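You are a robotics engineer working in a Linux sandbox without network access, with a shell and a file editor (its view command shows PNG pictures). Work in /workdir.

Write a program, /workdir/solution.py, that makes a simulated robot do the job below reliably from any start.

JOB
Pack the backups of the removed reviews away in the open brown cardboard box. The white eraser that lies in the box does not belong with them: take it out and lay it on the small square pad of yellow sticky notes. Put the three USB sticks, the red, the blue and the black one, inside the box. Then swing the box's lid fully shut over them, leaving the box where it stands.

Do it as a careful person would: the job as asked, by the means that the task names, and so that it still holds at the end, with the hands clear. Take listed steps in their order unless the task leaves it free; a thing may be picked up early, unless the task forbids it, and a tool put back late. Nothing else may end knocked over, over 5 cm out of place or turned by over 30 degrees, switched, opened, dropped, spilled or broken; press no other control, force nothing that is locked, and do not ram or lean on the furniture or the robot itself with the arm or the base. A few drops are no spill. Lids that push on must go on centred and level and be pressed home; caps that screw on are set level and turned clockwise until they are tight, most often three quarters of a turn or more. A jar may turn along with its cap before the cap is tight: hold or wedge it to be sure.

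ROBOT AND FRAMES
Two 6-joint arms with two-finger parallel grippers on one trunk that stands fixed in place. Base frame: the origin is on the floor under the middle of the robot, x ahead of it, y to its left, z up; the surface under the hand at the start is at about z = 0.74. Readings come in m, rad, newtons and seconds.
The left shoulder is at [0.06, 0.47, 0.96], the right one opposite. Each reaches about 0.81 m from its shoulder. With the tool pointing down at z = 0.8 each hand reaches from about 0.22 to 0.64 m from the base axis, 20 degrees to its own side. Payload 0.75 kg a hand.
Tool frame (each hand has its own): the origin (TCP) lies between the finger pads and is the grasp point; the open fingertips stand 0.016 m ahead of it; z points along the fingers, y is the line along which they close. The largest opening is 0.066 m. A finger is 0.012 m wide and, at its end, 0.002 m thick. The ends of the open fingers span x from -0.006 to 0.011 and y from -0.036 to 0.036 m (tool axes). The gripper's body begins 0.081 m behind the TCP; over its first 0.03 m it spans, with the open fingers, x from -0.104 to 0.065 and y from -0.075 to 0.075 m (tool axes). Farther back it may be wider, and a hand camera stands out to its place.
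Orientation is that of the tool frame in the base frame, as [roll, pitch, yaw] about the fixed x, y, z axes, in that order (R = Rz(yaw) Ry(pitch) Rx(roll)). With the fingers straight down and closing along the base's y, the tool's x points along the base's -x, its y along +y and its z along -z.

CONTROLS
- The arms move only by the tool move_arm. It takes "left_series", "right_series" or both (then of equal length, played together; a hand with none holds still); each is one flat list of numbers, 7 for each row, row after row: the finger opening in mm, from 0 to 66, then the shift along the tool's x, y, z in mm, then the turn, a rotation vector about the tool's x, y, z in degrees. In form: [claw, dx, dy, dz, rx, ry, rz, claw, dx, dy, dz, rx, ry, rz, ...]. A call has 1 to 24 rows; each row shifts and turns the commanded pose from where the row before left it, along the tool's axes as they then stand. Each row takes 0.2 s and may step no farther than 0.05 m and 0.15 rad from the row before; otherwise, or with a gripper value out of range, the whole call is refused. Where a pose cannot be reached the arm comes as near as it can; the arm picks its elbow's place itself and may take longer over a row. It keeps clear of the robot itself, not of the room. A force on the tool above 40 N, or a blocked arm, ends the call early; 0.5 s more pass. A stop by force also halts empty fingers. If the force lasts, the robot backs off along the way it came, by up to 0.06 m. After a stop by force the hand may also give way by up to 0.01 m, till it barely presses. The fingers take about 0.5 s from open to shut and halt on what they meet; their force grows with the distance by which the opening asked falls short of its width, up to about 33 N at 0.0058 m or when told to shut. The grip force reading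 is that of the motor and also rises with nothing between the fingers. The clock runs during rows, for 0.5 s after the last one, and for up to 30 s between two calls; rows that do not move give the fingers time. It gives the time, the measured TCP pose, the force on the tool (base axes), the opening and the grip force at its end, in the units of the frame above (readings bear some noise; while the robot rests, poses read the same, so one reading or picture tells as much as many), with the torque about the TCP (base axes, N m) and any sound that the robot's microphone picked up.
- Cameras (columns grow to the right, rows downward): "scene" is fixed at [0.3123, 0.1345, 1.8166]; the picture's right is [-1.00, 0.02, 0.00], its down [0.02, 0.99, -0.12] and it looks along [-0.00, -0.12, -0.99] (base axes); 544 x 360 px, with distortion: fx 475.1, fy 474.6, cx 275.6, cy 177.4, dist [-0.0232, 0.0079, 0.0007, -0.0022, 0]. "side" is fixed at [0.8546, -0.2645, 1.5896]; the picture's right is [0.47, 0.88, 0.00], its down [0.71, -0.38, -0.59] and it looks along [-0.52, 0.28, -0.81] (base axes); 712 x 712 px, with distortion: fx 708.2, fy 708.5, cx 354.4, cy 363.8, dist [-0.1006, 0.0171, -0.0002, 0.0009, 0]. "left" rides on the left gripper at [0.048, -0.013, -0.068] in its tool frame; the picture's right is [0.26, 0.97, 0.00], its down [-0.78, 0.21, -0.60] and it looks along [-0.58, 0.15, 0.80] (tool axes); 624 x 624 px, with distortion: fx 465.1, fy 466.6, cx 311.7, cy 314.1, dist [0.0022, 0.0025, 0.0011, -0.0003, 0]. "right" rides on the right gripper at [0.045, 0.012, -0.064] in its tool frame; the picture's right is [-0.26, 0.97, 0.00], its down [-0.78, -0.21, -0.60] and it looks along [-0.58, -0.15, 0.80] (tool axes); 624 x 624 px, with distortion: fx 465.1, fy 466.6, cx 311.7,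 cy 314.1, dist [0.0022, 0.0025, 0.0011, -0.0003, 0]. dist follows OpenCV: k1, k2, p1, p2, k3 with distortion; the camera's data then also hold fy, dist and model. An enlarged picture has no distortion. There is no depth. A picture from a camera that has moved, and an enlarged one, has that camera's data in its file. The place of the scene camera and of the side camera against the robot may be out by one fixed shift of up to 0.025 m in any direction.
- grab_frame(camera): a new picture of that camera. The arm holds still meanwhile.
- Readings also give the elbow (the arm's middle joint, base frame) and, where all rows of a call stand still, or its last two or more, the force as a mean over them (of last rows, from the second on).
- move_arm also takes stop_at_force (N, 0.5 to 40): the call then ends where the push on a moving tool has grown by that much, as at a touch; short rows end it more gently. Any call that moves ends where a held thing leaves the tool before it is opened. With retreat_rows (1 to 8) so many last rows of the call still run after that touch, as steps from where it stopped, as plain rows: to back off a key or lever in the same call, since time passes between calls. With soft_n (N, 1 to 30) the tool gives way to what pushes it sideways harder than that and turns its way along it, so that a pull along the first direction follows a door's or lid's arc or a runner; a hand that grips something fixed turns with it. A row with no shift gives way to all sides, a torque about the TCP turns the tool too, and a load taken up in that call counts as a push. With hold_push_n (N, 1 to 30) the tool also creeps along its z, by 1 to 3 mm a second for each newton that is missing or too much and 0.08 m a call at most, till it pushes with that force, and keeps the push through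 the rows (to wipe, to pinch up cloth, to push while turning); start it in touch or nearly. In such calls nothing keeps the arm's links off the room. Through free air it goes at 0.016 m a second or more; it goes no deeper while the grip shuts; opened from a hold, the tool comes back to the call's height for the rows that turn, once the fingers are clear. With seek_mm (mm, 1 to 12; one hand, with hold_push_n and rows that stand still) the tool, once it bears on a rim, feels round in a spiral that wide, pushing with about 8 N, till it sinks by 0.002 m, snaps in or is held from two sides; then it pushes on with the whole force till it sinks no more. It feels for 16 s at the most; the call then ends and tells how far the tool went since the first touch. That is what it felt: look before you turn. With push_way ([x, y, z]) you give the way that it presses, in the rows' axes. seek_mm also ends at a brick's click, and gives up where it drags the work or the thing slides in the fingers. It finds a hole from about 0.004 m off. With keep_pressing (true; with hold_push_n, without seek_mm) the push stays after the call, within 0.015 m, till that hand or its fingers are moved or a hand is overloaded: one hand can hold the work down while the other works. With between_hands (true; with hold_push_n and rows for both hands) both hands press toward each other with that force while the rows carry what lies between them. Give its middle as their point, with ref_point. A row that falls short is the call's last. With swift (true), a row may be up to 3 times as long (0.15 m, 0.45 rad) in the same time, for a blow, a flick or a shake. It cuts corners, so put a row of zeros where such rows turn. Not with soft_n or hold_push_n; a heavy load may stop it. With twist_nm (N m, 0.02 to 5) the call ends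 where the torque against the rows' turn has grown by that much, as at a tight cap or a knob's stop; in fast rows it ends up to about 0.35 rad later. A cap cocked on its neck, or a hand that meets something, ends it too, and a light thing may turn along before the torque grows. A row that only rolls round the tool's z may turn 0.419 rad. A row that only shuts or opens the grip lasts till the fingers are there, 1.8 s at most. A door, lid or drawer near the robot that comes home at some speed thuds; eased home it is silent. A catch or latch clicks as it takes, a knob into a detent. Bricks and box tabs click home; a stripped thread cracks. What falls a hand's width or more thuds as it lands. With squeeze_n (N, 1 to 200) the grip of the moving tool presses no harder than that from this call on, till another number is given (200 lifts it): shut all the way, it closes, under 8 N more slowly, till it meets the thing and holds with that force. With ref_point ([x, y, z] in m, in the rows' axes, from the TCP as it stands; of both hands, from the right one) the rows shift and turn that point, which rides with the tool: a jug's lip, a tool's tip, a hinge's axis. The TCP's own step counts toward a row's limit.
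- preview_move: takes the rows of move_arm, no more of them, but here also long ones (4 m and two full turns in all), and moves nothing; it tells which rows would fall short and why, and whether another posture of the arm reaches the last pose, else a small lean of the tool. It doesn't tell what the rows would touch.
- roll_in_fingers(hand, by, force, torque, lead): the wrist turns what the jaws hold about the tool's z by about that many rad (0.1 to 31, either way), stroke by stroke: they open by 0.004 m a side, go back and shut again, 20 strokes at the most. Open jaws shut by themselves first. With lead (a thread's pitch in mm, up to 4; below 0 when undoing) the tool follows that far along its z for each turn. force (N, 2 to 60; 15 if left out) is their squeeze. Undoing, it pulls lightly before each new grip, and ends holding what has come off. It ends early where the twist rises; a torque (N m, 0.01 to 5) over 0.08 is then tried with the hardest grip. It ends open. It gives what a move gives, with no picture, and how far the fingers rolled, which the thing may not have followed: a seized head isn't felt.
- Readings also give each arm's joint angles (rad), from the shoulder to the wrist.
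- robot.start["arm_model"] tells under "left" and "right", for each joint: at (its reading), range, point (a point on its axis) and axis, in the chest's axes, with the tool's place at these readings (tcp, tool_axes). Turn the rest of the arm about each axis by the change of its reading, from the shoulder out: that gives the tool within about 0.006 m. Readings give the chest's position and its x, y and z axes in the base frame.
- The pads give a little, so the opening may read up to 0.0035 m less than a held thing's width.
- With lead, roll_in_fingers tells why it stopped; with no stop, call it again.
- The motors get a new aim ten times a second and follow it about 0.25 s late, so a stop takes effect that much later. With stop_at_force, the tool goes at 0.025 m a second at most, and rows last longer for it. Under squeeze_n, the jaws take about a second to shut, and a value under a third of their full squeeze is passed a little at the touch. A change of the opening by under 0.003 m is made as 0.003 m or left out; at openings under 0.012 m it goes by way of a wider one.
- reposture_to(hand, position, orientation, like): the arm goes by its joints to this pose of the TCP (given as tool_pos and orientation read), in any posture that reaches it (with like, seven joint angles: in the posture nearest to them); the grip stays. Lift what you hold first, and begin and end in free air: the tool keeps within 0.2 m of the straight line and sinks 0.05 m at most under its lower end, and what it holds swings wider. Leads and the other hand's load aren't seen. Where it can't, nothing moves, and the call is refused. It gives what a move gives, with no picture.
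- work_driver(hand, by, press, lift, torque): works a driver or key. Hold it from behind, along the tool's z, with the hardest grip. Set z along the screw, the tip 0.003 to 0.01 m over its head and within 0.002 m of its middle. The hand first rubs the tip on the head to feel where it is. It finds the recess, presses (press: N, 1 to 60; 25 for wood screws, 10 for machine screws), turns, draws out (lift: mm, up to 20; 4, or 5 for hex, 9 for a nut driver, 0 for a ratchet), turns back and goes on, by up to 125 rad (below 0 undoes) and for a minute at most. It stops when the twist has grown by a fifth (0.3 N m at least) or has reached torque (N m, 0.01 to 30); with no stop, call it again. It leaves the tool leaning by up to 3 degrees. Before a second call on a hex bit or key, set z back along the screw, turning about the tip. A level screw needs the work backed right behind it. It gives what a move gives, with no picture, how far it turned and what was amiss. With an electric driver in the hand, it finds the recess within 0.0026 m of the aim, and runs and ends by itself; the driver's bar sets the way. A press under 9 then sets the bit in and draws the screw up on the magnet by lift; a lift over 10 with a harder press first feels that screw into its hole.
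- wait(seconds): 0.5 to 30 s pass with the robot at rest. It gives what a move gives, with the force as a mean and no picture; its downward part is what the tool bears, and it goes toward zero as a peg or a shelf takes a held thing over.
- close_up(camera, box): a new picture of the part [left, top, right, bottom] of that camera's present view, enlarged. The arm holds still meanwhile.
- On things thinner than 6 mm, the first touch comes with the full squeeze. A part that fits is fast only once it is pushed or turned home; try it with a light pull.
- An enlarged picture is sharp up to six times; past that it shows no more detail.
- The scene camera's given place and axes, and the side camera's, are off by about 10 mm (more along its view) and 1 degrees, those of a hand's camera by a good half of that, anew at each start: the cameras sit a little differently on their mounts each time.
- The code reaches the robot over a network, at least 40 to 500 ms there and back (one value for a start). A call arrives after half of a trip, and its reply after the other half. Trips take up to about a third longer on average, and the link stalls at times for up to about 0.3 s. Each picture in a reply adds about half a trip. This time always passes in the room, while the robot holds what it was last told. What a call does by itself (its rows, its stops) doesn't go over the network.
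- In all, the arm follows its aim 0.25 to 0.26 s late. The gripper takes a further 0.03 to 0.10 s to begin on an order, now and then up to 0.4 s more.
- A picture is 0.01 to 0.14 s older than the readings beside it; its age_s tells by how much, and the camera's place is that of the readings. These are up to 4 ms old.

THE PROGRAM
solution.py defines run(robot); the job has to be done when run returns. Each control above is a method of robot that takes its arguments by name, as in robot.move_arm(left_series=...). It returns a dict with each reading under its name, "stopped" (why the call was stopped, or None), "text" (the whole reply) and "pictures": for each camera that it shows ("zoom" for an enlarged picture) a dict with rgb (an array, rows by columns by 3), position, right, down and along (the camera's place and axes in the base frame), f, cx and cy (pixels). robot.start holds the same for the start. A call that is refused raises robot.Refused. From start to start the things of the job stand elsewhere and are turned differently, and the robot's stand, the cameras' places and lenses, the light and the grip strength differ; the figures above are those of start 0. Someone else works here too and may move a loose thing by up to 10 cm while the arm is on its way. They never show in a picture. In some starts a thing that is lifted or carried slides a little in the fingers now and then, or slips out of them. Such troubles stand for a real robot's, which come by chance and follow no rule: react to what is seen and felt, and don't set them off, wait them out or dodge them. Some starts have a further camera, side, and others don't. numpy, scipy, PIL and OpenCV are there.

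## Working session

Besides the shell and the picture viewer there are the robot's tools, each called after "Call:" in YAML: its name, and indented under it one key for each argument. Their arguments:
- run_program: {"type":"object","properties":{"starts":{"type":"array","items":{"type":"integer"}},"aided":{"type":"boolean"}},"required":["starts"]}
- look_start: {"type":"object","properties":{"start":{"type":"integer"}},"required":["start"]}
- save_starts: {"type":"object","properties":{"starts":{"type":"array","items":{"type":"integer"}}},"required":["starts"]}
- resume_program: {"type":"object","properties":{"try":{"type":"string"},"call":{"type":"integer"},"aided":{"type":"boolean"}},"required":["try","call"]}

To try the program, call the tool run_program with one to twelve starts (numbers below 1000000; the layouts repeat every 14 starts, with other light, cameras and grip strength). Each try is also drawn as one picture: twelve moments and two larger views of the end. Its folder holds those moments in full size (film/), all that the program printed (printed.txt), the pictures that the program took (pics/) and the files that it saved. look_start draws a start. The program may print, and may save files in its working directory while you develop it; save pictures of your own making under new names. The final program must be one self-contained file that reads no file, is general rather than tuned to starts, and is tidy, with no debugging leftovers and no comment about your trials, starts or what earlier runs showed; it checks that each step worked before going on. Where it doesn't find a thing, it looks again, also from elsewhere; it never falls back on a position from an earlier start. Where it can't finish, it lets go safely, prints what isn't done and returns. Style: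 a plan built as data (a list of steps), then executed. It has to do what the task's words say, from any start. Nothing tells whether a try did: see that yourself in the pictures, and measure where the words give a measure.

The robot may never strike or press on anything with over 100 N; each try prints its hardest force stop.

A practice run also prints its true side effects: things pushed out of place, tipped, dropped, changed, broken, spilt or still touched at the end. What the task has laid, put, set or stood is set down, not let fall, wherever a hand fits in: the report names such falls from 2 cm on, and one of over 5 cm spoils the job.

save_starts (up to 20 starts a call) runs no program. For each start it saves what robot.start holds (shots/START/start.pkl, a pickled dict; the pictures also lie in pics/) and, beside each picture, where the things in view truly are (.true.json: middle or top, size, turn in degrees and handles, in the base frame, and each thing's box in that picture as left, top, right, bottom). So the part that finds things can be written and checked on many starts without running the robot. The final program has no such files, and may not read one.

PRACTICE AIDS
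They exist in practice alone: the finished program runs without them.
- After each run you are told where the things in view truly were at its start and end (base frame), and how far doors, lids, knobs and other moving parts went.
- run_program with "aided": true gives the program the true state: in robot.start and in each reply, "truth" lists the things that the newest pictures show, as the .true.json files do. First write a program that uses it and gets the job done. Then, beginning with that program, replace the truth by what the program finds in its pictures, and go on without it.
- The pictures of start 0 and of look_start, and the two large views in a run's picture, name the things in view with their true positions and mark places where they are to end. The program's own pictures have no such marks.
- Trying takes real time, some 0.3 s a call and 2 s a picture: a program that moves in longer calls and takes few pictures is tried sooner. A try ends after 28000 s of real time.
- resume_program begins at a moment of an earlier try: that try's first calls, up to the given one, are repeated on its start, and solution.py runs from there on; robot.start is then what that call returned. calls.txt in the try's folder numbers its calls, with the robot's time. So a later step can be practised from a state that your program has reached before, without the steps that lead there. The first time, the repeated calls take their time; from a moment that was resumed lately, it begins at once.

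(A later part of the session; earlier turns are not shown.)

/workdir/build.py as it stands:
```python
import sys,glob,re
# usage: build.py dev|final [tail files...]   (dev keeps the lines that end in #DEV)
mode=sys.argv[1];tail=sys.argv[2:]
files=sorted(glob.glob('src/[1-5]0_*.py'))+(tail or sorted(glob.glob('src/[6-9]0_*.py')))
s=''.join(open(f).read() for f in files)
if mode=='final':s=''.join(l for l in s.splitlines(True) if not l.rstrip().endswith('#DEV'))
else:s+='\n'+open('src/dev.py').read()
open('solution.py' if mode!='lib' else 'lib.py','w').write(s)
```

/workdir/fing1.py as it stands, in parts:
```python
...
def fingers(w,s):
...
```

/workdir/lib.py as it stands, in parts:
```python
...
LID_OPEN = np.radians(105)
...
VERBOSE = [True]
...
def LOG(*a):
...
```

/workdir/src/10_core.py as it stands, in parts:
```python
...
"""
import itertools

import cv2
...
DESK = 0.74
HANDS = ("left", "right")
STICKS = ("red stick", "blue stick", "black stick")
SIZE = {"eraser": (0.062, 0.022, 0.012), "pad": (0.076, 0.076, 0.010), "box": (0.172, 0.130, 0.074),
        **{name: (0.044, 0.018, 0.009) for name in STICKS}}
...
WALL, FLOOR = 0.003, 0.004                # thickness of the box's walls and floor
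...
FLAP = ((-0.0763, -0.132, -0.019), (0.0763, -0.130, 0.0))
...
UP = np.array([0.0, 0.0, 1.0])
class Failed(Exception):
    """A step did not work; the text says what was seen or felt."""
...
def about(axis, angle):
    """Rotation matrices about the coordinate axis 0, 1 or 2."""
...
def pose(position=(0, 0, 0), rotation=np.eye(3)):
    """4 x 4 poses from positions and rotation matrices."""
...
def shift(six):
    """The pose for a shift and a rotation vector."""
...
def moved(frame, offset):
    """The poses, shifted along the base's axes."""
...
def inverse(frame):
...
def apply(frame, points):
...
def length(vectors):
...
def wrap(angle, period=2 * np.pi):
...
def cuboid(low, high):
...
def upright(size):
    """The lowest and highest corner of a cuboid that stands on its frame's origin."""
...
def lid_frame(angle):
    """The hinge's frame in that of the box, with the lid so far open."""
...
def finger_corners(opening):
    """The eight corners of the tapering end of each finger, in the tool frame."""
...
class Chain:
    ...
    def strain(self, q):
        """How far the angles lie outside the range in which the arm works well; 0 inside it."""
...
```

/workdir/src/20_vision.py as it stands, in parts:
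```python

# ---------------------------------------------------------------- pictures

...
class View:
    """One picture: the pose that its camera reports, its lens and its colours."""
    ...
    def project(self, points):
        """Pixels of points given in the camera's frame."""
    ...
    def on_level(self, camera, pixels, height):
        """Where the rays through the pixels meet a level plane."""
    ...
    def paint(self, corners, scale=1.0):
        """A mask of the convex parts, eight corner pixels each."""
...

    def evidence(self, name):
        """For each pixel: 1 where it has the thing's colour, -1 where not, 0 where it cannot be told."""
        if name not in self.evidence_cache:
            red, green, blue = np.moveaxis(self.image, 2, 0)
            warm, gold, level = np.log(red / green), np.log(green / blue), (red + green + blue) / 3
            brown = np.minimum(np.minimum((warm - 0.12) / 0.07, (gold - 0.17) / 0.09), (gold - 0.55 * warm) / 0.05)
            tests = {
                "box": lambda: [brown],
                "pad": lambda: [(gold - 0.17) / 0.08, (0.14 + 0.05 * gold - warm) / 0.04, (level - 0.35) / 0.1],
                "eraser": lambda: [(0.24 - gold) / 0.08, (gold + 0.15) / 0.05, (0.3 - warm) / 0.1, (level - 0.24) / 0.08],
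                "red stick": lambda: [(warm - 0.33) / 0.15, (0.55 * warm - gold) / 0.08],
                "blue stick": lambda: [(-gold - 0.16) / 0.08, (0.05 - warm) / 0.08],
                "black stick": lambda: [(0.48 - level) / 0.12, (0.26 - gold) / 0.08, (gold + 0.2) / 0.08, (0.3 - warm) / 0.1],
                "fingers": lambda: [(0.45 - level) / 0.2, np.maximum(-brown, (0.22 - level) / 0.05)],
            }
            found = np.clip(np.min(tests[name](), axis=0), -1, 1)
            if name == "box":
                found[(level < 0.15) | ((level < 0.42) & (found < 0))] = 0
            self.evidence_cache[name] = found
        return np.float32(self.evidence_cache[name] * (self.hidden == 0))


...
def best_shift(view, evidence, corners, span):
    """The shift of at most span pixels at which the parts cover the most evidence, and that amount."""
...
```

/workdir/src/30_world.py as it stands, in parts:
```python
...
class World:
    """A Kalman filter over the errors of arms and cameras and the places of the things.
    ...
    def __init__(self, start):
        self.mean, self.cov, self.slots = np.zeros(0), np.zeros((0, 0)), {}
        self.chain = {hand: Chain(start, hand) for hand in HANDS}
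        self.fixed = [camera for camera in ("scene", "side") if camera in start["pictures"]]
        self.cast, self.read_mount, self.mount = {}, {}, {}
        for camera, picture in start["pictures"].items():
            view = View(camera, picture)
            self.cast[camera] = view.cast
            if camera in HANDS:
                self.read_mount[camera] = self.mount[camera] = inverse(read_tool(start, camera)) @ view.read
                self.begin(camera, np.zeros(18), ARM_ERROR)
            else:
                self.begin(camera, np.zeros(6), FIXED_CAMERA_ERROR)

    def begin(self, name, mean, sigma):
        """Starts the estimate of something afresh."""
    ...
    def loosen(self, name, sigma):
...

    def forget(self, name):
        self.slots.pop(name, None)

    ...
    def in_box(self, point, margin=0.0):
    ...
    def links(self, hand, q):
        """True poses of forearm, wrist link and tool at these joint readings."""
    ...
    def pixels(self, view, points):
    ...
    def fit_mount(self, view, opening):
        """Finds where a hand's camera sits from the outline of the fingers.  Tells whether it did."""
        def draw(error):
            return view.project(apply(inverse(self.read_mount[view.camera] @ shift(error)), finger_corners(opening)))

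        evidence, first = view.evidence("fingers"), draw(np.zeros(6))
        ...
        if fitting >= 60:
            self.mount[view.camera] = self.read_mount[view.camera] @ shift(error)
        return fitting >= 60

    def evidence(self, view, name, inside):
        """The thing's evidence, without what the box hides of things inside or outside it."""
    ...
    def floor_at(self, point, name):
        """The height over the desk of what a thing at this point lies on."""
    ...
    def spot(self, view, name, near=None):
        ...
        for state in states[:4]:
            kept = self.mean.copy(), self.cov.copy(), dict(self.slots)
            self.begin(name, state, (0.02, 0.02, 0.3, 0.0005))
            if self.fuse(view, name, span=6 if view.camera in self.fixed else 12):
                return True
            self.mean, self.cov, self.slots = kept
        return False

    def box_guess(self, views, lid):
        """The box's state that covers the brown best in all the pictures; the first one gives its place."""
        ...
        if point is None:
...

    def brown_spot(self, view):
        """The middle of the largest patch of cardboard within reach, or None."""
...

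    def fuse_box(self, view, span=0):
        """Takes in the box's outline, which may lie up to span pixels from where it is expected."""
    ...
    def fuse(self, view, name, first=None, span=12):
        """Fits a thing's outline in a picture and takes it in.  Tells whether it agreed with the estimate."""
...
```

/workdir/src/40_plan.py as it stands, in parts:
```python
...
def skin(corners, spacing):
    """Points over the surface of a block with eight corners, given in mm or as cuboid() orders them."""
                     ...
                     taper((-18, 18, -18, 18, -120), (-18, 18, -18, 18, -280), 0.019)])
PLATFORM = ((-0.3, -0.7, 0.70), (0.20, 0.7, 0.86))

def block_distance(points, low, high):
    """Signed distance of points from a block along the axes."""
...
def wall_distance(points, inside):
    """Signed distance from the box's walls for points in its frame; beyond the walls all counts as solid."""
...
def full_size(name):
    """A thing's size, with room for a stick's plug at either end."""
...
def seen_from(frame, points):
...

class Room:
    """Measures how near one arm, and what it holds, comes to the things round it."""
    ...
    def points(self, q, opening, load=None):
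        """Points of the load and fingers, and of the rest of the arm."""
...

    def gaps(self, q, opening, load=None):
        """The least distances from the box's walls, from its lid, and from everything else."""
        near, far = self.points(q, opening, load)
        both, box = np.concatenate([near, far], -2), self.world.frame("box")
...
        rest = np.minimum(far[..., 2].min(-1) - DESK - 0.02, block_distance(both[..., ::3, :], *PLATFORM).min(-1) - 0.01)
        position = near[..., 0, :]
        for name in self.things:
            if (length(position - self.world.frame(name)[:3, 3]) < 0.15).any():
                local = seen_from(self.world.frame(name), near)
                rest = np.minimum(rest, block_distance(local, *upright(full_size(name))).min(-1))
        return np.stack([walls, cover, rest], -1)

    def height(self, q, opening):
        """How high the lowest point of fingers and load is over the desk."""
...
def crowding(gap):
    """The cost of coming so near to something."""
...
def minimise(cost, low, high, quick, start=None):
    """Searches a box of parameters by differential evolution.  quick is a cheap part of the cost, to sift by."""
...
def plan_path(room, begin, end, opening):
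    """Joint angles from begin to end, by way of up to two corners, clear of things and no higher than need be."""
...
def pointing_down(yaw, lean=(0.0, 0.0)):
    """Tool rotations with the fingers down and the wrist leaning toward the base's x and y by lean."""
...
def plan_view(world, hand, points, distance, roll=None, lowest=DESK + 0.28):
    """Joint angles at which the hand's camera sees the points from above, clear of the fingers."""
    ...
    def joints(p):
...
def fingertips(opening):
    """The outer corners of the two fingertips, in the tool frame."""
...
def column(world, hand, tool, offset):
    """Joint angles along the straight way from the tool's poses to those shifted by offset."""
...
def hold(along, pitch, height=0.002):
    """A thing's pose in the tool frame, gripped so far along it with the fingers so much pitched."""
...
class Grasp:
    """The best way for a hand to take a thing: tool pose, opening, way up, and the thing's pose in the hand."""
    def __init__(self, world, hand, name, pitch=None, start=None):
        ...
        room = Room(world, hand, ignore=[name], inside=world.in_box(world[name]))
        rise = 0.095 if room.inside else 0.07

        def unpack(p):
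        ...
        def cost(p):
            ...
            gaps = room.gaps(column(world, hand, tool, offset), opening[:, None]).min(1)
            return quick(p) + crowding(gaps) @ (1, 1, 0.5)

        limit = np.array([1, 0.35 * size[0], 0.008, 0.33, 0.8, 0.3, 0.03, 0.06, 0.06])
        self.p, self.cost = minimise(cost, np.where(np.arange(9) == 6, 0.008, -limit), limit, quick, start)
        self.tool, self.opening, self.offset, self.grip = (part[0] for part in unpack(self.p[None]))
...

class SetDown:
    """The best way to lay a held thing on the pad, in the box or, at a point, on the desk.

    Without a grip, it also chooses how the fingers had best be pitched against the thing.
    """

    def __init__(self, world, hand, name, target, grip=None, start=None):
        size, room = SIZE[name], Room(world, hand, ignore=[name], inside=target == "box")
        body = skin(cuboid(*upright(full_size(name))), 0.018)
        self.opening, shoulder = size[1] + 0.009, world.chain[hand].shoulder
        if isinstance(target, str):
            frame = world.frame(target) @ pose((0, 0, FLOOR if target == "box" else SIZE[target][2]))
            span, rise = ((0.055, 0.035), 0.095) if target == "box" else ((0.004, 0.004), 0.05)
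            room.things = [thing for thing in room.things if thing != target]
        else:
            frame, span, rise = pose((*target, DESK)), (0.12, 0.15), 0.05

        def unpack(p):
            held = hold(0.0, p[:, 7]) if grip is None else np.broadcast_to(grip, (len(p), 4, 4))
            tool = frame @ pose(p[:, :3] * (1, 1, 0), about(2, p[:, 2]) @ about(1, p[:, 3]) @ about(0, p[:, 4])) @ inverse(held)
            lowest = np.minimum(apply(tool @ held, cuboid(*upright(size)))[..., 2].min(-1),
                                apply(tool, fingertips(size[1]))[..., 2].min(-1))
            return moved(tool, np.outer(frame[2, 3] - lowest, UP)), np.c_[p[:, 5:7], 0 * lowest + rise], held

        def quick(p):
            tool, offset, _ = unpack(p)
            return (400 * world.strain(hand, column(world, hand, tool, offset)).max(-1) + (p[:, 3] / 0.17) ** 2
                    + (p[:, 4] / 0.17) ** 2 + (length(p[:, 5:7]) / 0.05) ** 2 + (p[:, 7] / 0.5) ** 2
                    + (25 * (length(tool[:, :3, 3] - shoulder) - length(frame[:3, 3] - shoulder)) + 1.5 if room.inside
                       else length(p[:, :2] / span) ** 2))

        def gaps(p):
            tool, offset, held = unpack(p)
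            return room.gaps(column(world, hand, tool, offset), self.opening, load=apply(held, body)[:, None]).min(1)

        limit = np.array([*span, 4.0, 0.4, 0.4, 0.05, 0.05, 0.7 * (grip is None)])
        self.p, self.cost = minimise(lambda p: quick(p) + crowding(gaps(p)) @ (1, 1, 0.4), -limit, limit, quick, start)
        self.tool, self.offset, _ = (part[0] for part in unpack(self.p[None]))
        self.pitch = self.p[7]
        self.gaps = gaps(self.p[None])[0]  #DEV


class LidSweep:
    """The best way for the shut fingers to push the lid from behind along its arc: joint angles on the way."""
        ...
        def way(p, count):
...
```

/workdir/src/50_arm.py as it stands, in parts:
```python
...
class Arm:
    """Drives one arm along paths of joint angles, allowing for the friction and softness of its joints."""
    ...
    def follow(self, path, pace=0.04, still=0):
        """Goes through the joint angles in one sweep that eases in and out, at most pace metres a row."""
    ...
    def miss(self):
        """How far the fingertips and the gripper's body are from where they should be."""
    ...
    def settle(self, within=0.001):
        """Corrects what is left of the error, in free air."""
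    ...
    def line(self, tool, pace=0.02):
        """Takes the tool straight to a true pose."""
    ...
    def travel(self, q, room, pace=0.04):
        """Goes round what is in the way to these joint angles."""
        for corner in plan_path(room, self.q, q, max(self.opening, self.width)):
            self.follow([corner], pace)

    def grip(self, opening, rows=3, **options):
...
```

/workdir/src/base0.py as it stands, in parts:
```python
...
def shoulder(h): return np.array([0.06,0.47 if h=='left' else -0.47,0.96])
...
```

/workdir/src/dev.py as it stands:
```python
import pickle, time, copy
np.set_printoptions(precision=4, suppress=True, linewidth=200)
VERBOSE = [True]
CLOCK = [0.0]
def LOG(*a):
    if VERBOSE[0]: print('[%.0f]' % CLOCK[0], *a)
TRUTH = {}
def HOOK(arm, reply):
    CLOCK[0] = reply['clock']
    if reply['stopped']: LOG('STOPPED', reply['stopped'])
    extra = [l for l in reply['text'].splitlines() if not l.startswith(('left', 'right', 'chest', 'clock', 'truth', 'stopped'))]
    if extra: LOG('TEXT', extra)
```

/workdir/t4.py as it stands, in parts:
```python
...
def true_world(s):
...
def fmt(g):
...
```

```bash
cd /workdir && python3 - <<'E'
s=open('/workdir/src/40_plan.py').read()
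a=s.index('    def gaps(self');b=s.index('    def height(self')
s=s[:a]+'''    def gaps(self, q, opening, load=None):
        """The least distances from the box's walls, its lid, the furniture and the small things."""
        near, far = self.points(q, opening, load)
        both, box = np.concatenate([near, far], -2), self.world.frame("box")
        walls = wall_distance(seen_from(box, both), self.inside).min(-1)
        local = seen_from(box @ lid_frame(self.world["box"][3]), both)
        cover = np.minimum(block_distance(local, *self.lid), block_distance(local, *FLAP)).min(-1)
        furniture = np.minimum(far[..., 2].min(-1) - DESK - 0.02, block_distance(both[..., ::3, :], *PLATFORM).min(-1))
        things = np.ones(walls.shape)
        for name in self.things:
            frame, (low, high) = self.world.frame(name), upright(full_size(name))
            if (length(near[..., 0, :] - frame[:3, 3]) < 0.15).any():
                things = np.minimum(things, block_distance(seen_from(frame, near), low - 0.05 * UP, high).min(-1))
        return np.stack([walls, cover, furniture, things], -1)

'''+s[b:]
s=s.replace("PLATFORM = ((-0.3, -0.7, 0.70), (0.20, 0.7, 0.86))","PLATFORM = ((-0.3, -0.7, 0.70), (0.205, 0.7, 0.865))")
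s=s.replace("crowding(gaps) @ (1, 1, 0.5)","crowding(gaps) @ (1, 1, 1, 0.6)")
a=s.index('class SetDown');b=s.index('class LidSweep')
s=s[:a]+'''class SetDown:
    """The best way to lay a held thing on the pad, in the box or on the desk for the other hand.

    Without a grip, it also chooses how the fingers had best be pitched against the thing.
    """

    def __init__(self, world, hand, name, target, grip=None, start=None):
        size, room = SIZE[name], Room(world, hand, ignore=[name, target], inside=target == "box")
        body = skin(cuboid(*upright(full_size(name))), 0.018)
        self.opening = size[1] + 0.007
        if target == "box":
            frame, span, rise = world.frame("box") @ pose(FLOOR * UP), (0.055, 0.035), 0.095
        elif target == "pad":
            frame, span, rise = world.frame("pad") @ pose(SIZE["pad"][2] * UP), (0.004, 0.004), 0.06
        else:
            frame, span, rise = pose((0.44, 0.0, DESK)), (0.085, 0.25), 0.06
        helper = world.chain[other_hand(hand)].shoulder
        later = [world.chain[nearest_hand(world[stick])].shoulder for stick in STICKS
                 if stick != name and stick in world and not world.in_box(world[stick])]

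        def unpack(p):
            held = hold(0.0, p[:, 7]) if grip is None else np.broadcast_to(grip, (len(p), 4, 4))
            tool = frame @ pose(p[:, :3] * (1, 1, 0), about(2, p[:, 2]) @ about(1, p[:, 3]) @ about(0, p[:, 4])) @ inverse(held)
            lowest = np.minimum(apply(tool @ held, cuboid(*upright(size)))[..., 2].min(-1),
                                apply(tool, fingertips(size[1]))[..., 2].min(-1))
            return moved(tool, np.outer(frame[2, 3] - lowest, UP)), np.c_[p[:, 5:7], 0 * lowest + rise], held

        def preference(p):
            """On the pad the middle; in the box out of the way of later sticks; on the desk near the other hand."""
            point = apply(frame, p[:, :3] * (1, 1, 0))
            if target == "pad":
                return length(p[:, :2] / span) ** 2
            if target == "box":
                return sum(30 * (length(frame[:3, 3] - shoulder) - length(point - shoulder)) / len(later) for shoulder in later)
            toward = (helper - point)[:, :2]
            cramped = np.maximum(0.08 - block_distance(seen_from(world.frame("box"), point), *upright(SIZE["box"])), 0)
            return (40 * np.maximum(length(toward) - 0.55, 0) + (cramped / 0.02) ** 2
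                    + 2 * np.sin(p[:, 2] - np.arctan2(toward[:, 1], toward[:, 0])) ** 2)

        def quick(p):
            tool, offset, _ = unpack(p)
            return (400 * world.strain(hand, column(world, hand, tool, offset)).max(-1) + preference(p)
                    + (length(p[:, 3:5]) / 0.17) ** 2 + (length(p[:, 5:7]) / 0.05) ** 2 + (p[:, 7] / 0.5) ** 2)

        def gaps(p):
            tool, offset, held = unpack(p)
            return room.gaps(column(world, hand, tool, offset), self.opening, apply(held, body)[:, None]).min(1)

        weights, limit = (1, 1, 1, 0.3 if room.inside else 2), np.array([*span, 4.0, 0.4, 0.4, 0.05, 0.05, 0.7 * (grip is None)])
        self.p, self.cost = minimise(lambda p: quick(p) + crowding(gaps(p)) @ weights, -limit, limit, quick, start)
        self.tool, self.offset, _ = (part[0] for part in unpack(self.p[None]))
        self.pitch, self.gaps = self.p[7], gaps(self.p[None])[0]


def plan_route(world, name, target):
    """Chooses the hand, its grasp and where it takes the thing: to the target, or to the desk for the other hand."""
    options, first = [], nearest_hand(world[name])

    def route(hand, place):
        grasp = Grasp(world, hand, name, SetDown(world, hand, name, place).pitch)
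        return grasp, SetDown(world, hand, name, place, grasp.grip)

    def reaches(hand, thing):
        return length(world[thing][:2] - world.chain[hand].shoulder[:2]) < 0.78

    for hand in (first, other_hand(first)):
        if reaches(hand, name) and reaches(hand, target):
            grasp, down = route(hand, target)
            options.append((grasp.cost + down.cost, hand, grasp, target))
            LOG("route", hand, "%.1f %.1f" % (grasp.cost, down.cost), grasp.gaps, down.gaps)  #DEV
            if down.cost < 8 and grasp.cost < 14:
                return options[-1][1:]
    for hand in HANDS:
        if reaches(hand, name) and reaches(other_hand(hand), target):
            grasp, down = route(hand, "desk")
            if grasp.cost + down.cost + 6 < min([np.inf] + [option[0] for option in options]):
                after = world.copy()
                after.lay(name, down.tool @ grasp.grip)
                second = Grasp(after, other_hand(hand), name).cost + SetDown(after, other_hand(hand), name, target).cost
                options.append((grasp.cost + down.cost + second + 2, hand, grasp, "desk"))
                LOG("relay", hand, "%.1f %.1f %.1f" % (grasp.cost, down.cost, second), after[name])  #DEV
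    if not options:
        raise Failed(f"the {name} or the {target} is out of reach")
    return min(options, key=lambda option: option[0])[1:]


'''+s[b:]
open('/workdir/src/40_plan.py','w').write(s)
s=open('/workdir/src/30_world.py').read()
s=s.replace('''    def forget(self, name):''','''    def lay(self, name, frame):
        """Notes that a thing was let go of at about this pose."""
        state = (*frame[:2, 3], np.arctan2(frame[1, 0], frame[0, 0]), self.floor_at(frame[:3, 3], name))
        self.begin(name, state, (0.008, 0.008, 0.15, 0.0005))

    def copy(self):
        twin = copy.copy(self)
        twin.mean, twin.cov, twin.slots = self.mean.copy(), self.cov.copy(), dict(self.slots)
        return twin

    def restore(self, twin):
        self.mean, self.cov, self.slots = twin.mean.copy(), twin.cov.copy(), dict(twin.slots)

    def forget(self, name):''')
s=s.replace('''            kept = self.mean.copy(), self.cov.copy(), dict(self.slots)
''','''            kept = self.copy()
''').replace('''            self.mean, self.cov, self.slots = kept
''','''            self.restore(kept)
''')
s+='''

def nearest_hand(point):
    return "left" if point[1] > 0 else "right"


def other_hand(hand):
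    return HANDS[1 - HANDS.index(hand)]
'''
open('/workdir/src/30_world.py','w').write(s)
s=open('/workdir/src/10_core.py').read()
s=s.replace("import itertools\n","import copy\nimport itertools\n")
open('/workdir/src/10_core.py','w').write(s)
E
cat > t6.py <<'E'
from t4 import *
VERBOSE[0]=True
for s in map(int,sys.argv[1:]):
    W=true_world(s);print('==',s,W['box'])
    for n in ('eraser',)+STICKS:
        if n not in W or 'pad' not in W:continue
        tg='pad' if n=='eraser' else 'box'
        while 1:
            t0=time.time();h,g,p=plan_route(W,n,tg);d=SetDown(W,h,n,p,g.grip)
            print('  >',n,h,p,'%.1fs'%(time.time()-t0),'G %.1f'%g.cost,'S',fmt(d))
            W.lay(n,d.tool@g.grip)
            if p==tg:break
E
python3 build.py lib /dev/null; (python3 t6.py 14 15 16 18 19 > v/o1.txt &  python3 t6.py 20 22 24 26 > v/o2.txt; wait); cat v/o1.txt v/o2.txt | grep -v "route left\|eraser\|red st" | cut -c1-140
```

```text
== 14 [ 0.399   0.054  -1.5708  1.8326]
[0] route right 1.0 1.9 [0.069  0.1025 0.0359 1.    ] [0.0202 0.0219 0.0649 0.0168]
  > blue stick right box 2.9s G 1.0 S cost 1.9 gaps [20 22 65 17] p [ 0.02   0.    -1.57   0.039  0.022 -0.001 -0.001  0.   ]
[0] route right 0.7 6.2 [0.2009 0.1836 0.0669 1.    ] [ 0.0152  0.0231  0.0658 -0.0004]
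  > black stick right box 2.9s G 0.7 S cost 6.2 gaps [15 23 66  0] p [-0.003 -0.011 -1.549 -0.099 -0.1    0.002 -0.005  0.   ]
== 15 [0.46   0.007  2.9496 1.8326]
[0] route right 3.4 5.9 [0.0292 0.0164 0.0312 1.    ] [0.0118 0.0067 0.0604 0.0113]
  > blue stick right box 3.4s G 3.4 S cost 5.9 gaps [12  7 60 11] p [ 0.021 -0.013 -1.588  0.078 -0.137 -0.001 -0.003  0.   ]
[0] route right 2.7 12.8 [0.04   0.0179 0.0349 0.0851] [ 0.0142  0.0091  0.0609 -0.0029]
[0] relay right 2.3 4.9 21.3 [ 0.355  -0.1182 -1.1129  0.    ]
  > black stick right box 12.0s G 2.7 S cost 12.8 gaps [14  9 61 -3] p [ 0.009 -0.01  -1.981  0.237 -0.127 -0.004 -0.005  0.   ]
== 16 [0.427  0.039  1.4661 1.8326]
[0] route right 0.8 3.3 [0.045  0.0608 0.06   0.0761] [0.0123 0.0153 0.0646 0.0224]
  > blue stick right box 2.9s G 0.8 S cost 3.3 gaps [12 15 65 22] p [-0.021 -0.014 -1.582 -0.017  0.121 -0.002 -0.001  0.   ]
[0] route right 0.8 9.0 [0.0932 0.0928 0.0497 1.    ] [0.0093 0.0138 0.0633 0.001 ]
  > black stick right box 10.6s G 0.8 S cost 9.0 gaps [ 9 14 63  1] p [ 0.004 -0.009 -1.691  0.184  0.222 -0.003 -0.007  0.   ]
== 18 [0.47   0.008  1.9897 1.8326]
[0] route right 1.5 9.0 [0.0655 0.0375 0.0275 1.    ] [0.0117 0.0045 0.064  0.0188]
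  > blue stick left box 5.4s G 6.8 S cost 4.4 gaps [13 15 66 10] p [-0.014 -0.012 -1.588  0.114 -0.192 -0.004  0.002  0.   ]
[0] route right 1.9 16.0 [0.0451 0.0248 0.0396 1.    ] [ 0.0088  0.0056  0.0697 -0.0025]
[0] relay right 1.4 4.9 15.7 [ 0.355  -0.0792 -1.9542  0.    ]
  > black stick right box 13.2s G 1.9 S cost 16.0 gaps [ 9  6 70 -2] p [-0.02  -0.003 -2.018  0.27   0.15   0.001 -0.009  0.   ]
== 19 [0.44   0.038  0.3491 1.8326]
[0] route right 2.1 2.1 [0.0147 0.092  0.0654 0.0725] [0.0185 0.0245 0.0725 0.014 ]
  > blue stick right box 3.4s G 2.1 S cost 2.1 gaps [18 24 72 14] p [-0.024  0.    -1.571  0.046  0.001  0.    -0.001  0.   ]
[0] route right 0.9 7.6 [0.0962 0.1943 0.0562 1.    ] [0.0144 0.0209 0.0684 0.0006]
  > black stick right box 3.1s G 0.9 S cost 7.6 gaps [14 21 68  1] p [ 0.001 -0.012 -1.559 -0.228  0.169 -0.006 -0.002  0.   ]
== 20 [0.444  0.008  2.0071 1.8326]
[0] route right 1.2 5.3 [0.0594 0.0625 0.0512 0.0191] [0.0133 0.0063 0.0626 0.0226]
  > blue stick right box 3.0s G 1.2 S cost 5.3 gaps [13  6 63 23] p [-0.021 -0.012 -1.564  0.07   0.118 -0.002 -0.002  0.   ]
[0] route right 0.7 11.0 [0.1101 0.1073 0.0668 1.    ] [0.0125 0.0056 0.0658 0.0009]
  > black stick right box 5.3s G 0.7 S cost 11.0 gaps [13  6 66  1] p [ 0.003 -0.009 -1.57  -0.226  0.171 -0.004 -0.007  0.   ]
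== 22 [ 0.446   0.092  -1.5533  1.8326]
[0] route right 2.2 10.5 [0.0384 0.0314 0.0288 0.0604] [0.0043 0.017  0.0583 0.0202]
[0] relay right 1.7 2.8 3.4 [ 0.355  -0.0624 -1.0541  0.    ]
  > blue stick right desk 11.2s G 1.7 S cost 2.8 gaps [41 73 65 57] p [-0.085 -0.062 -1.054  0.004  0.012  0.    -0.     0.   ]
[0] route right 1.9 10.3 [0.0464 0.0743 0.0293 0.0525] [0.0044 0.0183 0.0584 0.0213]
  > blue stick left box 5.0s G 2.4 S cost 1.9 gaps [19 23 71 17] p [ 0.02  -0.    -1.57   0.017  0.014 -0.001  0.     0.   ]
[0] route right 0.6 20.2 [0.0957 0.1275 0.0645 1.    ] [ 0.002   0.0163  0.056  -0.0041]
[0] relay right 0.6 2.7 6.5 [ 0.355  -0.0647 -1.1001  0.    ]
  > black stick right desk 10.4s G 0.6 S cost 2.7 gaps [37 74 66 99] p [-0.085 -0.065 -1.1    0.012  0.012  0.    -0.     0.   ]
[0] route right 0.9 13.1 [0.0328 0.073  0.0658 0.1067] [0.003  0.0187 0.057  0.0029]
  > black stick left box 5.4s G 2.0 S cost 5.8 gaps [14 30 68  0] p [-0.003 -0.005 -1.57   0.117  0.     0.    -0.     0.   ]
== 24 [ 0.437   0.091  -0.3665  1.8326]
[0] route right 1.8 13.7 [0.2345 0.3363 0.0287 1.    ] [0.0006 0.0262 0.0548 0.0349]
[0] relay right 0.7 1.6 2.5 [ 0.355  -0.0279 -1.2074  0.    ]
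  > blue stick right desk 10.6s G 0.7 S cost 1.6 gaps [32 99 67 90] p [-0.085 -0.028 -1.207  0.017  0.024 -0.     0.     0.   ]
[0] route right 1.9 13.7 [0.0451 0.1366 0.0282 1.    ] [0.0006 0.0261 0.0548 0.0346]
  > blue stick left box 5.3s G 1.2 S cost 1.8 gaps [21 19 72 18] p [-0.023 -0.001 -1.572  0.072 -0.019 -0.    -0.     0.   ]
[0] route right 2.2 16.5 [0.2288 0.3239 0.0245 1.    ] [ 0.0019  0.026   0.0565 -0.0015]
[0] relay right 0.6 1.6 5.6 [ 0.355  -0.0283 -1.1957  0.    ]
  > black stick right desk 7.1s G 0.6 S cost 1.6 gaps [31 99 67 74] p [-0.085 -0.028 -1.196  0.018  0.026 -0.     0.     0.   ]
[0] route right 2.2 16.4 [0.0474 0.1429 0.0241 1.    ] [ 0.002   0.0259  0.0564 -0.0015]
  > black stick left box 6.2s G 1.1 S cost 5.3 gaps [19 24 73  0] p [ 0.001  0.001 -1.571  0.13  -0.    -0.    -0.     0.   ]
== 26 [0.443  0.114  0.1571 1.8326]
[0] route right 1.9 16.4 [0.1826 0.2844 0.0273 1.    ] [0.0003 0.0261 0.0543 0.0191]
[0] relay right 0.7 1.8 2.6 [ 0.355  -0.0381  2.0048  0.    ]
  > blue stick right desk 6.6s G 0.7 S cost 1.8 gaps [36 81 56 99] p [-0.085 -0.038  2.005 -0.012 -0.005 -0.    -0.     0.   ]
[0] route right 1.9 16.3 [0.0602 0.1343 0.0272 1.    ] [0.0004 0.0263 0.0544 0.0197]
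  > blue stick left box 5.5s G 1.1 S cost 2.2 gaps [21 18 70 17] p [-0.022 -0.004 -1.571  0.072 -0.004  0.     0.     0.   ]
[0] route right 0.6 24.7 [0.212  0.3063 0.0528 1.    ] [-0.0012  0.0255  0.0528  0.0011]
[0] relay right 0.7 1.8 6.3 [ 0.355  -0.038   2.0086  0.    ]
  > black stick right desk 6.1s G 0.7 S cost 1.8 gaps [37 82 55 99] p [-0.085 -0.038  2.009 -0.011 -0.005 -0.    -0.     0.   ]
[0] route right 0.9 32.4 [0.0323 0.0782 0.0571 1.    ] [-0.0022  0.0265  0.0518 -0.0018]
  > black stick left box 5.4s G 1.2 S cost 5.7 gaps [20 20 71 -1] p [ 0.001 -0.004 -1.571  0.09  -0.     0.     0.     0.   ]
```

```bash
cd /workdir && cat > src/60_job.py <<'E'


# ---------------------------------------------------------------- the job

SURVEY_ROLLS = np.radians([40, 110, -40, -110])


class Job:
    """The steps of the job.  Each one checks its result and raises Failed if it does not hold."""

    def __init__(self, robot):
        self.robot, self.world = robot, World(robot.start)
        self.arms = {hand: Arm(robot, self.world, hand) for hand in HANDS}
        self.load = {}
        self.parked, self.surveyed = set(), set()

    # ------------------------------------------------------------ looking

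    def look(self, camera):
        """A new picture, with the robot's own parts and their load masked."""
        world = self.world
        view = View(camera, self.robot.grab_frame(camera=camera)["pictures"][camera], world.cast[camera])
        if camera in HANDS:
            width = self.arms[camera].width
            if camera not in world.mounted and camera not in self.load:
                world.fit_mount(view, width)
            parts = [finger_corners(width)]
            if camera in self.load:
                name, grip = self.load[camera]
                parts.append(apply(grip, cuboid(*upright(full_size(name) + 0.004))))
            view.hide(apply(inverse(world.mount[camera]), np.vstack(parts)), 7)
        else:
            for hand, arm in self.arms.items():
                view.hide(apply(inverse(world.camera(view)), arm_hull(world, hand, arm.q)), 9)
        SHOW(self, view)  #DEV
        return view

    def view_from_above(self, hand, points, distance, roll=None):
        self.go(hand, plan_view(self.world, hand, points, distance, roll))
        return self.look(hand)

    def overview(self):
        """Pictures of the fixed cameras, with both arms out of the way."""
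        self.park()
        return [self.look(camera) for camera in self.world.fixed]

    def find_box(self, lids=(LID_OPEN,)):
        """Finds the box afresh, from the fixed cameras and a hand above it."""
        world, fixed = self.world, self.overview()
        world.forget("box")
        spots = [spot for spot in map(world.brown_spot, fixed) if spot is not None]
        spots += [np.array([0.42, y, DESK]) for y in (0.05, 0.25, -0.2)]
        for spot, roll in itertools.product(spots, (0.7, -0.7)):
            hand = nearest_hand(spot + (0, 0.05, 0))
            view = self.view_from_above(hand, spot + cuboid((-0.09, -0.09, -0.05), (0.09, 0.09, 0.05)), 0.4, roll)
            for state in world.box_guesses([view] + fixed, lids):
                kept = world.copy()
                world.begin("box", state, (0.05, 0.05, 0.15, 0.06 if len(lids) == 1 else 0.2))
                if world.fuse_box(view, 100) and (sum(world.fuse_box(other, 60) for other in fixed) or roll < 0):
                    return fixed
                world.restore(kept)
        raise Failed("the box was not found")

    def calibrate(self, hand):
        """Views the box with the wrist turned several ways, which pins down the arm's errors."""
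        if hand in self.surveyed:
            return
        world, agreed = self.world, 0
        for roll in SURVEY_ROLLS:
            view = self.view_from_above(hand, world.corners("box"), 0.36, roll)
            agreed += world.fuse_box(view, 90)
        if agreed < 2 or hand not in world.mounted:
            raise Failed(f"the {hand} hand's pictures do not agree with the box")
        self.surveyed.add(hand)

    def confirm(self, view, name):
        """Finds a thing anew in a picture.  Returns how far it lies from where it was, or None if it is not seen."""
        world, before = self.world, self.world[name]
        kept = world.copy()
        world.loosen(name, (0.003, 0.003, 0.05, 0))
        if not world.fuse(view, name, span=20):
            world.restore(kept)
            if not world.spot(view, name, before):
                return None
        return length(world[name][:2] - before[:2])

    def search(self, name):
        """Looks for a thing with the fixed cameras, then from a hand over one part of the desk after another."""
        world = self.world
        last = world[name] if name in world else None
        world.forget(name)
        for view in self.overview():
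            self.check_box(view)
            if world.spot(view, name, last):
                return
        places = list(apply(world.frame("box"), [(0, 0, 0), (0, 0.19, 0), (0, -0.14, 0), (0.16, 0, 0), (-0.16, 0, 0)]))
        places += [np.array([x, y, DESK]) for x in (0.36, 0.56) for y in (0.22, -0.18, 0.42, -0.38)]
        if last is not None:
            places.sort(key=lambda place: length(place[:2] - last[:2]))
        for place in places:
            hand = nearest_hand(place)
            self.calibrate(hand)
            if world.spot(self.view_from_above(hand, place + cuboid((-0.08, -0.08, 0), (0.08, 0.08, 0.01)), 0.33), name, last):
                return
        raise Failed(f"the {name} was not found")

    def check_box(self, view):
        """Takes the box in again, allowing for a nudge, and finds it afresh if the picture disagrees."""
        self.world.loosen("box", (0.001, 0.001, 0.01, 0.02))
        if not self.world.fuse_box(view) and view.camera != "side":
            self.find_box(np.radians([105, 80, 55, 30, 0]))

    # ------------------------------------------------------------ moving

    def go(self, hand, q):
        """Takes a hand to these joint angles, once the other one is out of the way."""
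        self.park([other_hand(hand)])
        self.parked.discard(hand)
        self.arms[hand].travel(q, Room(self.world, hand, *self.load.get(hand, ())) if "box" in self.world else None)

    def park(self, hands=HANDS):
        for hand in hands:
            if hand not in self.parked:
                side = np.sign(self.world.chain[hand].shoulder[1])
                q = self.world.joints(hand, pose((0.27, 0.47 * side, 1.08), pointing_down(0.0)))
                self.arms[hand].travel(q, Room(self.world, hand, *self.load.get(hand, ())) if "box" in self.world else None)
                self.parked.add(hand)

    def pick(self, hand, name, grasp):
        """Comes down on a thing in stages, looking again at each, then grips and lifts it."""
        world, arm = self.world, self.arms[hand]
        arm.opening = grasp.opening
        self.go(hand, world.joints(hand, moved(grasp.tool, grasp.offset)))
        for height in (0.028, SIZE[name][2] + 0.003):
            view = self.look(hand)
            world.fuse_box(view)
            strayed = self.confirm(view, name)
            LOG("strayed", strayed)  #DEV
            if strayed is None:
                raise Lost(f"the {name} is not under the hand")
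            if strayed > 0.02:
                raise Failed(f"the {name} lies {strayed:.2f} m from where it was")
            grasp = Grasp(world, hand, name, grasp.pitch, grasp)
            arm.opening = grasp.opening
            arm.line(moved(grasp.tool, grasp.offset * height / grasp.offset[2]))
            arm.settle()
        arm.lower(grasp.tool)
        SHOW(self, self.look(hand))  #DEV
        arm.grip(0.0)
        LOG("gripped", arm.width)  #DEV
        if not -0.005 < arm.width - SIZE[name][1] < 0.003:
            arm.grip(grasp.opening)
            raise Failed(f"the fingers closed to {1000 * arm.width:.0f} mm on the {name}")
        self.load[hand] = name, grasp.grip
        arm.line(moved(grasp.tool, grasp.offset), 0.015)

    def place(self, hand, name, target):
        """Carries the held thing over, looks at the target again, sets the thing down and checks where it lies."""
        world, arm, grip = self.world, self.arms[hand], self.load[hand][1]
        down = SetDown(world, hand, name, target, grip)
        self.go(hand, world.joints(hand, moved(down.tool, down.offset)))
        view = self.look(hand)
        LOG("box seen", world.fuse_box(view))  #DEV
        if target == "pad":
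            LOG("pad", self.confirm(view, "pad"))  #DEV
        down = SetDown(world, hand, name, target, grip, down.p)
        arm.line(moved(down.tool, down.offset))
        arm.settle(0.002)
        arm.line(moved(down.tool, down.offset * 0.014 / down.offset[2]))
        arm.settle()
        arm.lower(down.tool)
        arm.grip(down.opening)
        del self.load[hand]
        world.lay(name, arm.tool @ grip)
        arm.line(moved(down.tool, down.offset), 0.015)
        arm.grip(0.05, 1)
        view = self.look(hand)
        LOG("laid", self.confirm(view, name))  #DEV

    # ------------------------------------------------------------ steps

    def survey(self):
        fixed = self.find_box()
        self.calibrate("left")
        for view in fixed:
            for name in ("pad", "eraser") + STICKS:
                if name not in self.world:
                    self.world.spot(view, name)
        REPORT(self)  #DEV

    def put(self, name, target):
        hands = HANDS
        while True:
            for thing in (name, target):
                if thing not in self.world:
                    self.search(thing)
            hand, grasp, place = plan_route(self.world, name, target, hands)
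            if hand not in self.surveyed:
                self.calibrate(hand)
                grasp = Grasp(self.world, hand, name, grasp.pitch, grasp)
            LOG("put", name, hand, place, grasp.p, grasp.gaps)  #DEV
            try:
                self.pick(hand, name, grasp)
            except Lost:
                self.world.forget(name)
                continue
            self.place(hand, name, place)
            REPORT(self)  #DEV
            if place == target:
                return
            hands = (other_hand(hand),)


class Lost(Failed):
    """A thing is not where it was last seen."""
E
python3 - <<'E'
s=open('/workdir/src/40_plan.py').read()
s=s.replace('''def plan_route(world, name, target):''','''def plan_route(world, name, target, hands):''')
s=s.replace('''    options, first = [], nearest_hand(world[name])
''','''    options, hands = [], sorted(hands, key=lambda hand: hand != nearest_hand(world[name]))
''').replace("for hand in (first, other_hand(first)):","for hand in hands:").replace('''    for hand in HANDS:
        if reaches(hand, name) and reaches(other''','''    for hand in hands if len(hands) > 1 else ():
        if reaches(hand, name) and reaches(other''')
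s=s.replace('''        rise = 0.095 if room.inside else 0.07
''','''        rise, self.pitch, self.yaw = 0.095 if room.inside else 0.07, pitch, world[name][2]
        if start is not None:
            self.yaw = start.yaw + wrap(self.yaw - start.yaw, np.pi)
            frame = pose(frame[:3, 3], about(2, self.yaw))
''').replace("np.where(np.arange(9) == 6, 0.008, -limit), limit, quick, start)","np.where(np.arange(9) == 6, 0.008, -limit), limit, quick, start and start.p)")
s=s.replace('''class Room:''','''def arm_hull(world, hand, q):
    """Corners of blocks that hold the gripper and the forearm."""
    fore, _, tool = world.links(hand, q)
    return np.vstack([apply(tool, cuboid((-0.12, -0.09, -0.22), (0.08, 0.09, -0.06))),
                      apply(tool, cuboid((-0.04, -0.07, -0.06), (0.04, 0.07, 0.03))),
                      apply(fore, cuboid((-0.05, -0.05, -0.35), (0.05, 0.05, 0.04)))])


class Room:''')
open('/workdir/src/40_plan.py','w').write(s)

s=open('/workdir/src/20_vision.py').read()
s=s.replace('''    def evidence(self, name):''','''    def hide(self, corners, margin):
        """Masks convex parts given in the camera's frame, and so many pixels round them."""
        self.hidden |= cv2.dilate(self.paint(self.project(corners)), np.ones((margin, margin), np.uint8))

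    def evidence(self, name):''')
open('/workdir/src/20_vision.py','w').write(s)

s=open('/workdir/src/30_world.py').read()
s=s.replace("self.cast, self.read_mount, self.mount = {}, {}, {}","self.cast, self.read_mount, self.mount, self.mounted = {}, {}, {}, set()")
s=s.replace('''outline of the fingers.  Tells whether it did."""''','''outline of the fingers."""''')
s=s.replace('''            self.mount[view.camera] = self.read_mount[view.camera] @ shift(error)
        return fitting >= 60
''','''            self.mount[view.camera] = self.read_mount[view.camera] @ shift(error)
            self.mounted.add(view.camera)
        LOG("mount", view.camera, fitting, error)  #DEV
''')
a=s.index('    def box_guess');b=s.index('    def brown_spot')
s=s[:a]+'''    def box_guesses(self, views, lids):
        """A few unlike states of the box that cover the brown best in all the pictures; the first gives their place."""
        point, scored, guesses = self.brown_spot(views[0]), [], []
        camera = self.camera(views[0])
        for yaw, lid in itertools.product(np.radians(np.arange(0, 360, 6)), lids if point is not None else ()):
            state, score = np.r_[point[:2], yaw, lid], 0.0
            for view in views:
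                corners = self.pixels(view, self.corners("box", state))
                offset, cover = best_shift(view, view.evidence("box"), corners, 0.22 * view.lens[0, 0])
                score += cover / max(np.maximum(view.evidence("box"), 0).sum(), 1000)
                if view is views[0]:
                    ends = view.on_level(camera, [corners.mean(0), corners.mean(0) + offset], DESK + 0.09)
                    state[:2] += (ends[1] - ends[0])[:2]
            scored.append((score, state))
        for _, state in sorted(scored, key=lambda entry: -entry[0]):
            if len(guesses) < 3 and all(length(wrap(state[2:] - guess[2:])) > 0.6 for guess in guesses):
                guesses.append(state)
        return guesses

'''+s[b:]
open('/workdir/src/30_world.py','w').write(s)

s=open('/workdir/src/50_arm.py').read()
s=s.replace('''        for corner in plan_path(room, self.q, q, max(self.opening, self.width)):
            self.follow([corner], pace)
''','''        for corner in plan_path(room, self.q, q, max(self.opening, self.width)) if room else [q]:
            self.follow([corner], pace, corner is q)

    def lower(self, tool):
        """Goes the last few millimetres down to a true pose at which the fingertips or their load touch."""
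        self.line(moved(tool, -0.0005 * UP), 0.008)
        LOG("lowered", np.round(self.miss()[0] * 1000, 1), self.force)  #DEV
''')
open('/workdir/src/50_arm.py','w').write(s)
E
cat >> src/dev.py <<'E'

VIEWS = []
def SHOW(job, view):
    VIEWS.append((view.camera, view.read, {h: (a.read, a.width) for h, a in job.arms.items()}, job.world.copy(), dict(job.load), CLOCK[0]))
def REPORT(job):
    W = job.world
    for n in W.slots:
        if n in ('scene', 'side'): continue
        LOG('   ', n, W[n][:6] if n in HANDS else np.r_[W[n][:2], np.degrees(W[n][2]), W[n][3]], 'sd', np.sqrt(np.diag(W.cov)[W.slots[n]])[:6])
def SAVE():
    pickle.dump([(c, r, a, w.__dict__ | {'chain': None}, l, t) for c, r, a, w, l, t in VIEWS], open('views.pkl', 'wb'))
E
cat > src/x1.py <<'E'

def run(robot):
    job = Job(robot)
    try:
        job.survey()
        job.put("eraser", "pad")
        for s in STICKS: job.put(s, "box")
        job.park()
    finally:
        SAVE()
E
python3 build.py dev src/60_job.py src/x1.py && python3 -c "import solution"
```

```text
(no output)
```

Call:
run_program:
  starts: [14]
  aided: true

```text
start 14: the program ran to its end; ended at 295 s after 179 calls; force stops 0; side effects: none; picture: runs/009_start14/film.png
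truly, at the start (base frame, m): eraser middle [0.399, 0.014, 0.75], turned -74.0 degrees; sticky notes middle [0.505, 0.243, 0.745], turned 152.0 degrees; usb stick middle [0.397, 0.24, 0.744], turned 37.0 degrees; cardboard box middle [0.399, 0.054, 0.777], turned -90.0 degrees; usb stick middle [0.321, -0.138, 0.744], turned -122.0 degrees; usb stick middle [0.544, -0.28, 0.744], turned -14.0 degrees; box lid middle [0.482, 0.054, 0.888], turned to 105.0 degrees (shut 0.0, open 110.0)
truly, at the end (base frame, m): eraser middle [0.509, 0.24, 0.756], turned -73.0 degrees; sticky notes middle [0.505, 0.243, 0.745], turned 152.0 degrees; usb stick middle [0.393, 0.086, 0.748], turned 180.0 degrees; cardboard box middle [0.401, 0.055, 0.777], turned -90.0 degrees; usb stick middle [0.392, 0.028, 0.748], turned -174.0 degrees; usb stick middle [0.393, 0.056, 0.748], turned -176.0 degrees; box lid middle [0.484, 0.056, 0.888], turned to 105.2 degrees (shut 0.0, open 110.0)
truly, parts that move: box lid turns from 0 (shut) to 110 (open) degrees: 105 at the start, 105 to 105.2 on the way, 105.2 at the end; mouse back button slides from 0 (shut) to 1 (open) mm: -0 at the start, -0 to -0 on the way, -0 at the end; right arrow key slides from 0 (shut) to 1 (open) mm: -0 at the start, -0 to -0 on the way, -0 at the end; mouse forward button slides from 0 (shut) to 1 (open) mm: -0 at the start, -0 to -0 on the way, -0 at the end; down arrow key slides from 0 (shut) to 1 (open) mm: -0 at the start, -0 to -0 on the way, -0 at the end; right shift key slides from 0 (shut) to 1 (open) mm: -0 at the start, -0 to -0 on the way, -0 at the end; right mouse button slides from 0 (shut) to 1 (open) mm: -0 at the start, -0 to -0 on the way, -0 at the end; left mouse button slides from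 0 (shut) to 1 (open) mm: -0 at the start, -0 to -0 on the way, -0 at the end
0157  0.0433  0.0036] sd [0.0092 0.0094 0.0104 0.0037 0.0044 0.0093]
[235]     left [ 0.0006  0.01   -0.0098 -0.0094  0.014   0.0221] sd [0.0087 0.0079 0.0079 0.0018 0.0029 0.0071]
[235]     box [  0.3956   0.0525 270.2133   1.8409] sd [0.0034 0.0032 0.007  0.0043]
[235]     pad [ 0.5046  0.2419 61.7497  0.0008] sd [0.0034 0.0036 0.0075 0.0004]
[235]     red stick [   0.3991    0.079  -178.2445    0.004 ] sd [0.008  0.008  0.15   0.0005]
[235]     blue stick [   0.3961    0.034  -179.761     0.004 ] sd [0.008  0.008  0.15   0.0005]
[235]     black stick [  0.5349  -0.2818 165.0345  -0.    ] sd [0.0052 0.0046 0.043  0.0005]
[235]     eraser [  0.5083   0.2385 106.4717   0.0099] sd [0.0034 0.0036 0.008  0.0004]
[235] route right 0.7 6.6 [0.1969 0.1806 0.0678 1.    ] [ 0.0165  0.0197  0.0643 -0.001 ]
[235] put black stick right box [ 0.1793  0.      0.     -0.0001  0.126  -0.0001  0.03   -0.      0.    ] [0.1969 0.1806 0.0678 1.    ]
[235] path 4 short 0.0000 trials 91
[248] fuse right box 0 0 0.0
[248] fuse right black stick 47 56 7.5
[248] strayed 0.002236633795448192
[252] settle 3 [ 0.1  0.2 -0.4] [  1.   0.  -3. -10.   0.   4.]
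[252] fuse right box 0 0 0.0
[252] fuse right black stick 47 52 3.1
[252] strayed 0.0026613454843014196
[254] settle 0 [-0.   0.   0.5] [  1.   0.  -3. -10.   0.   4.]
[256] lowered [2.6 0.7 7.4] [-1.6 -0.5 11.4]
[258] gripped 0.0168
[260] path 4 short 0.0000 trials 91
[270] fuse right box 10 13 12.4
[270] box seen False
[276] settle 4 [0.3 0.9 1.7] [  0. -28.  19.   3. -15.   2.]
[280] settle 2 [-0.3 -0.2 -0.5] [  1.  -3.  13.   2. -10.   2.]
[282] lowered [0.1 2.2 4.7] [-15.4 -28.5   9.6]
[287] fuse right black stick 0 2 0.0
[287] laid None
[287]     right [ 0.0008 -0.0167  0.0078 -0.0101  0.0447  0.0064] sd [0.0089 0.0078 0.0093 0.0033 0.0043 0.0085]
[287]     left [-0.0015  0.01   -0.0097 -0.0093  0.0139  0.0223] sd [0.0085 0.0079 0.0079 0.0018 0.0029 0.0071]
[287]     box [  0.3945   0.0516 270.0661   1.8419] sd [0.0034 0.0032 0.0068 0.0043]
[287]     pad [ 0.5038  0.2408 61.611   0.0008] sd [0.0034 0.0035 0.0074 0.0004]
[287]     red stick [   0.3991    0.079  -178.2445    0.004 ] sd [0.008  0.008  0.15   0.0005]
[287]     blue stick [   0.3961    0.034  -179.761     0.004 ] sd [0.008  0.008  0.15   0.0005]
[287]     black stick [   0.3936    0.0589 -178.2401    0.004 ] sd [0.008  0.008  0.15   0.0005]
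[287]     eraser [  0.5075   0.2374 106.3333   0.0098] sd [0.0034 0.0035 0.0078 0.0004]
[287] path 3 short 0.0000 trials 91
```

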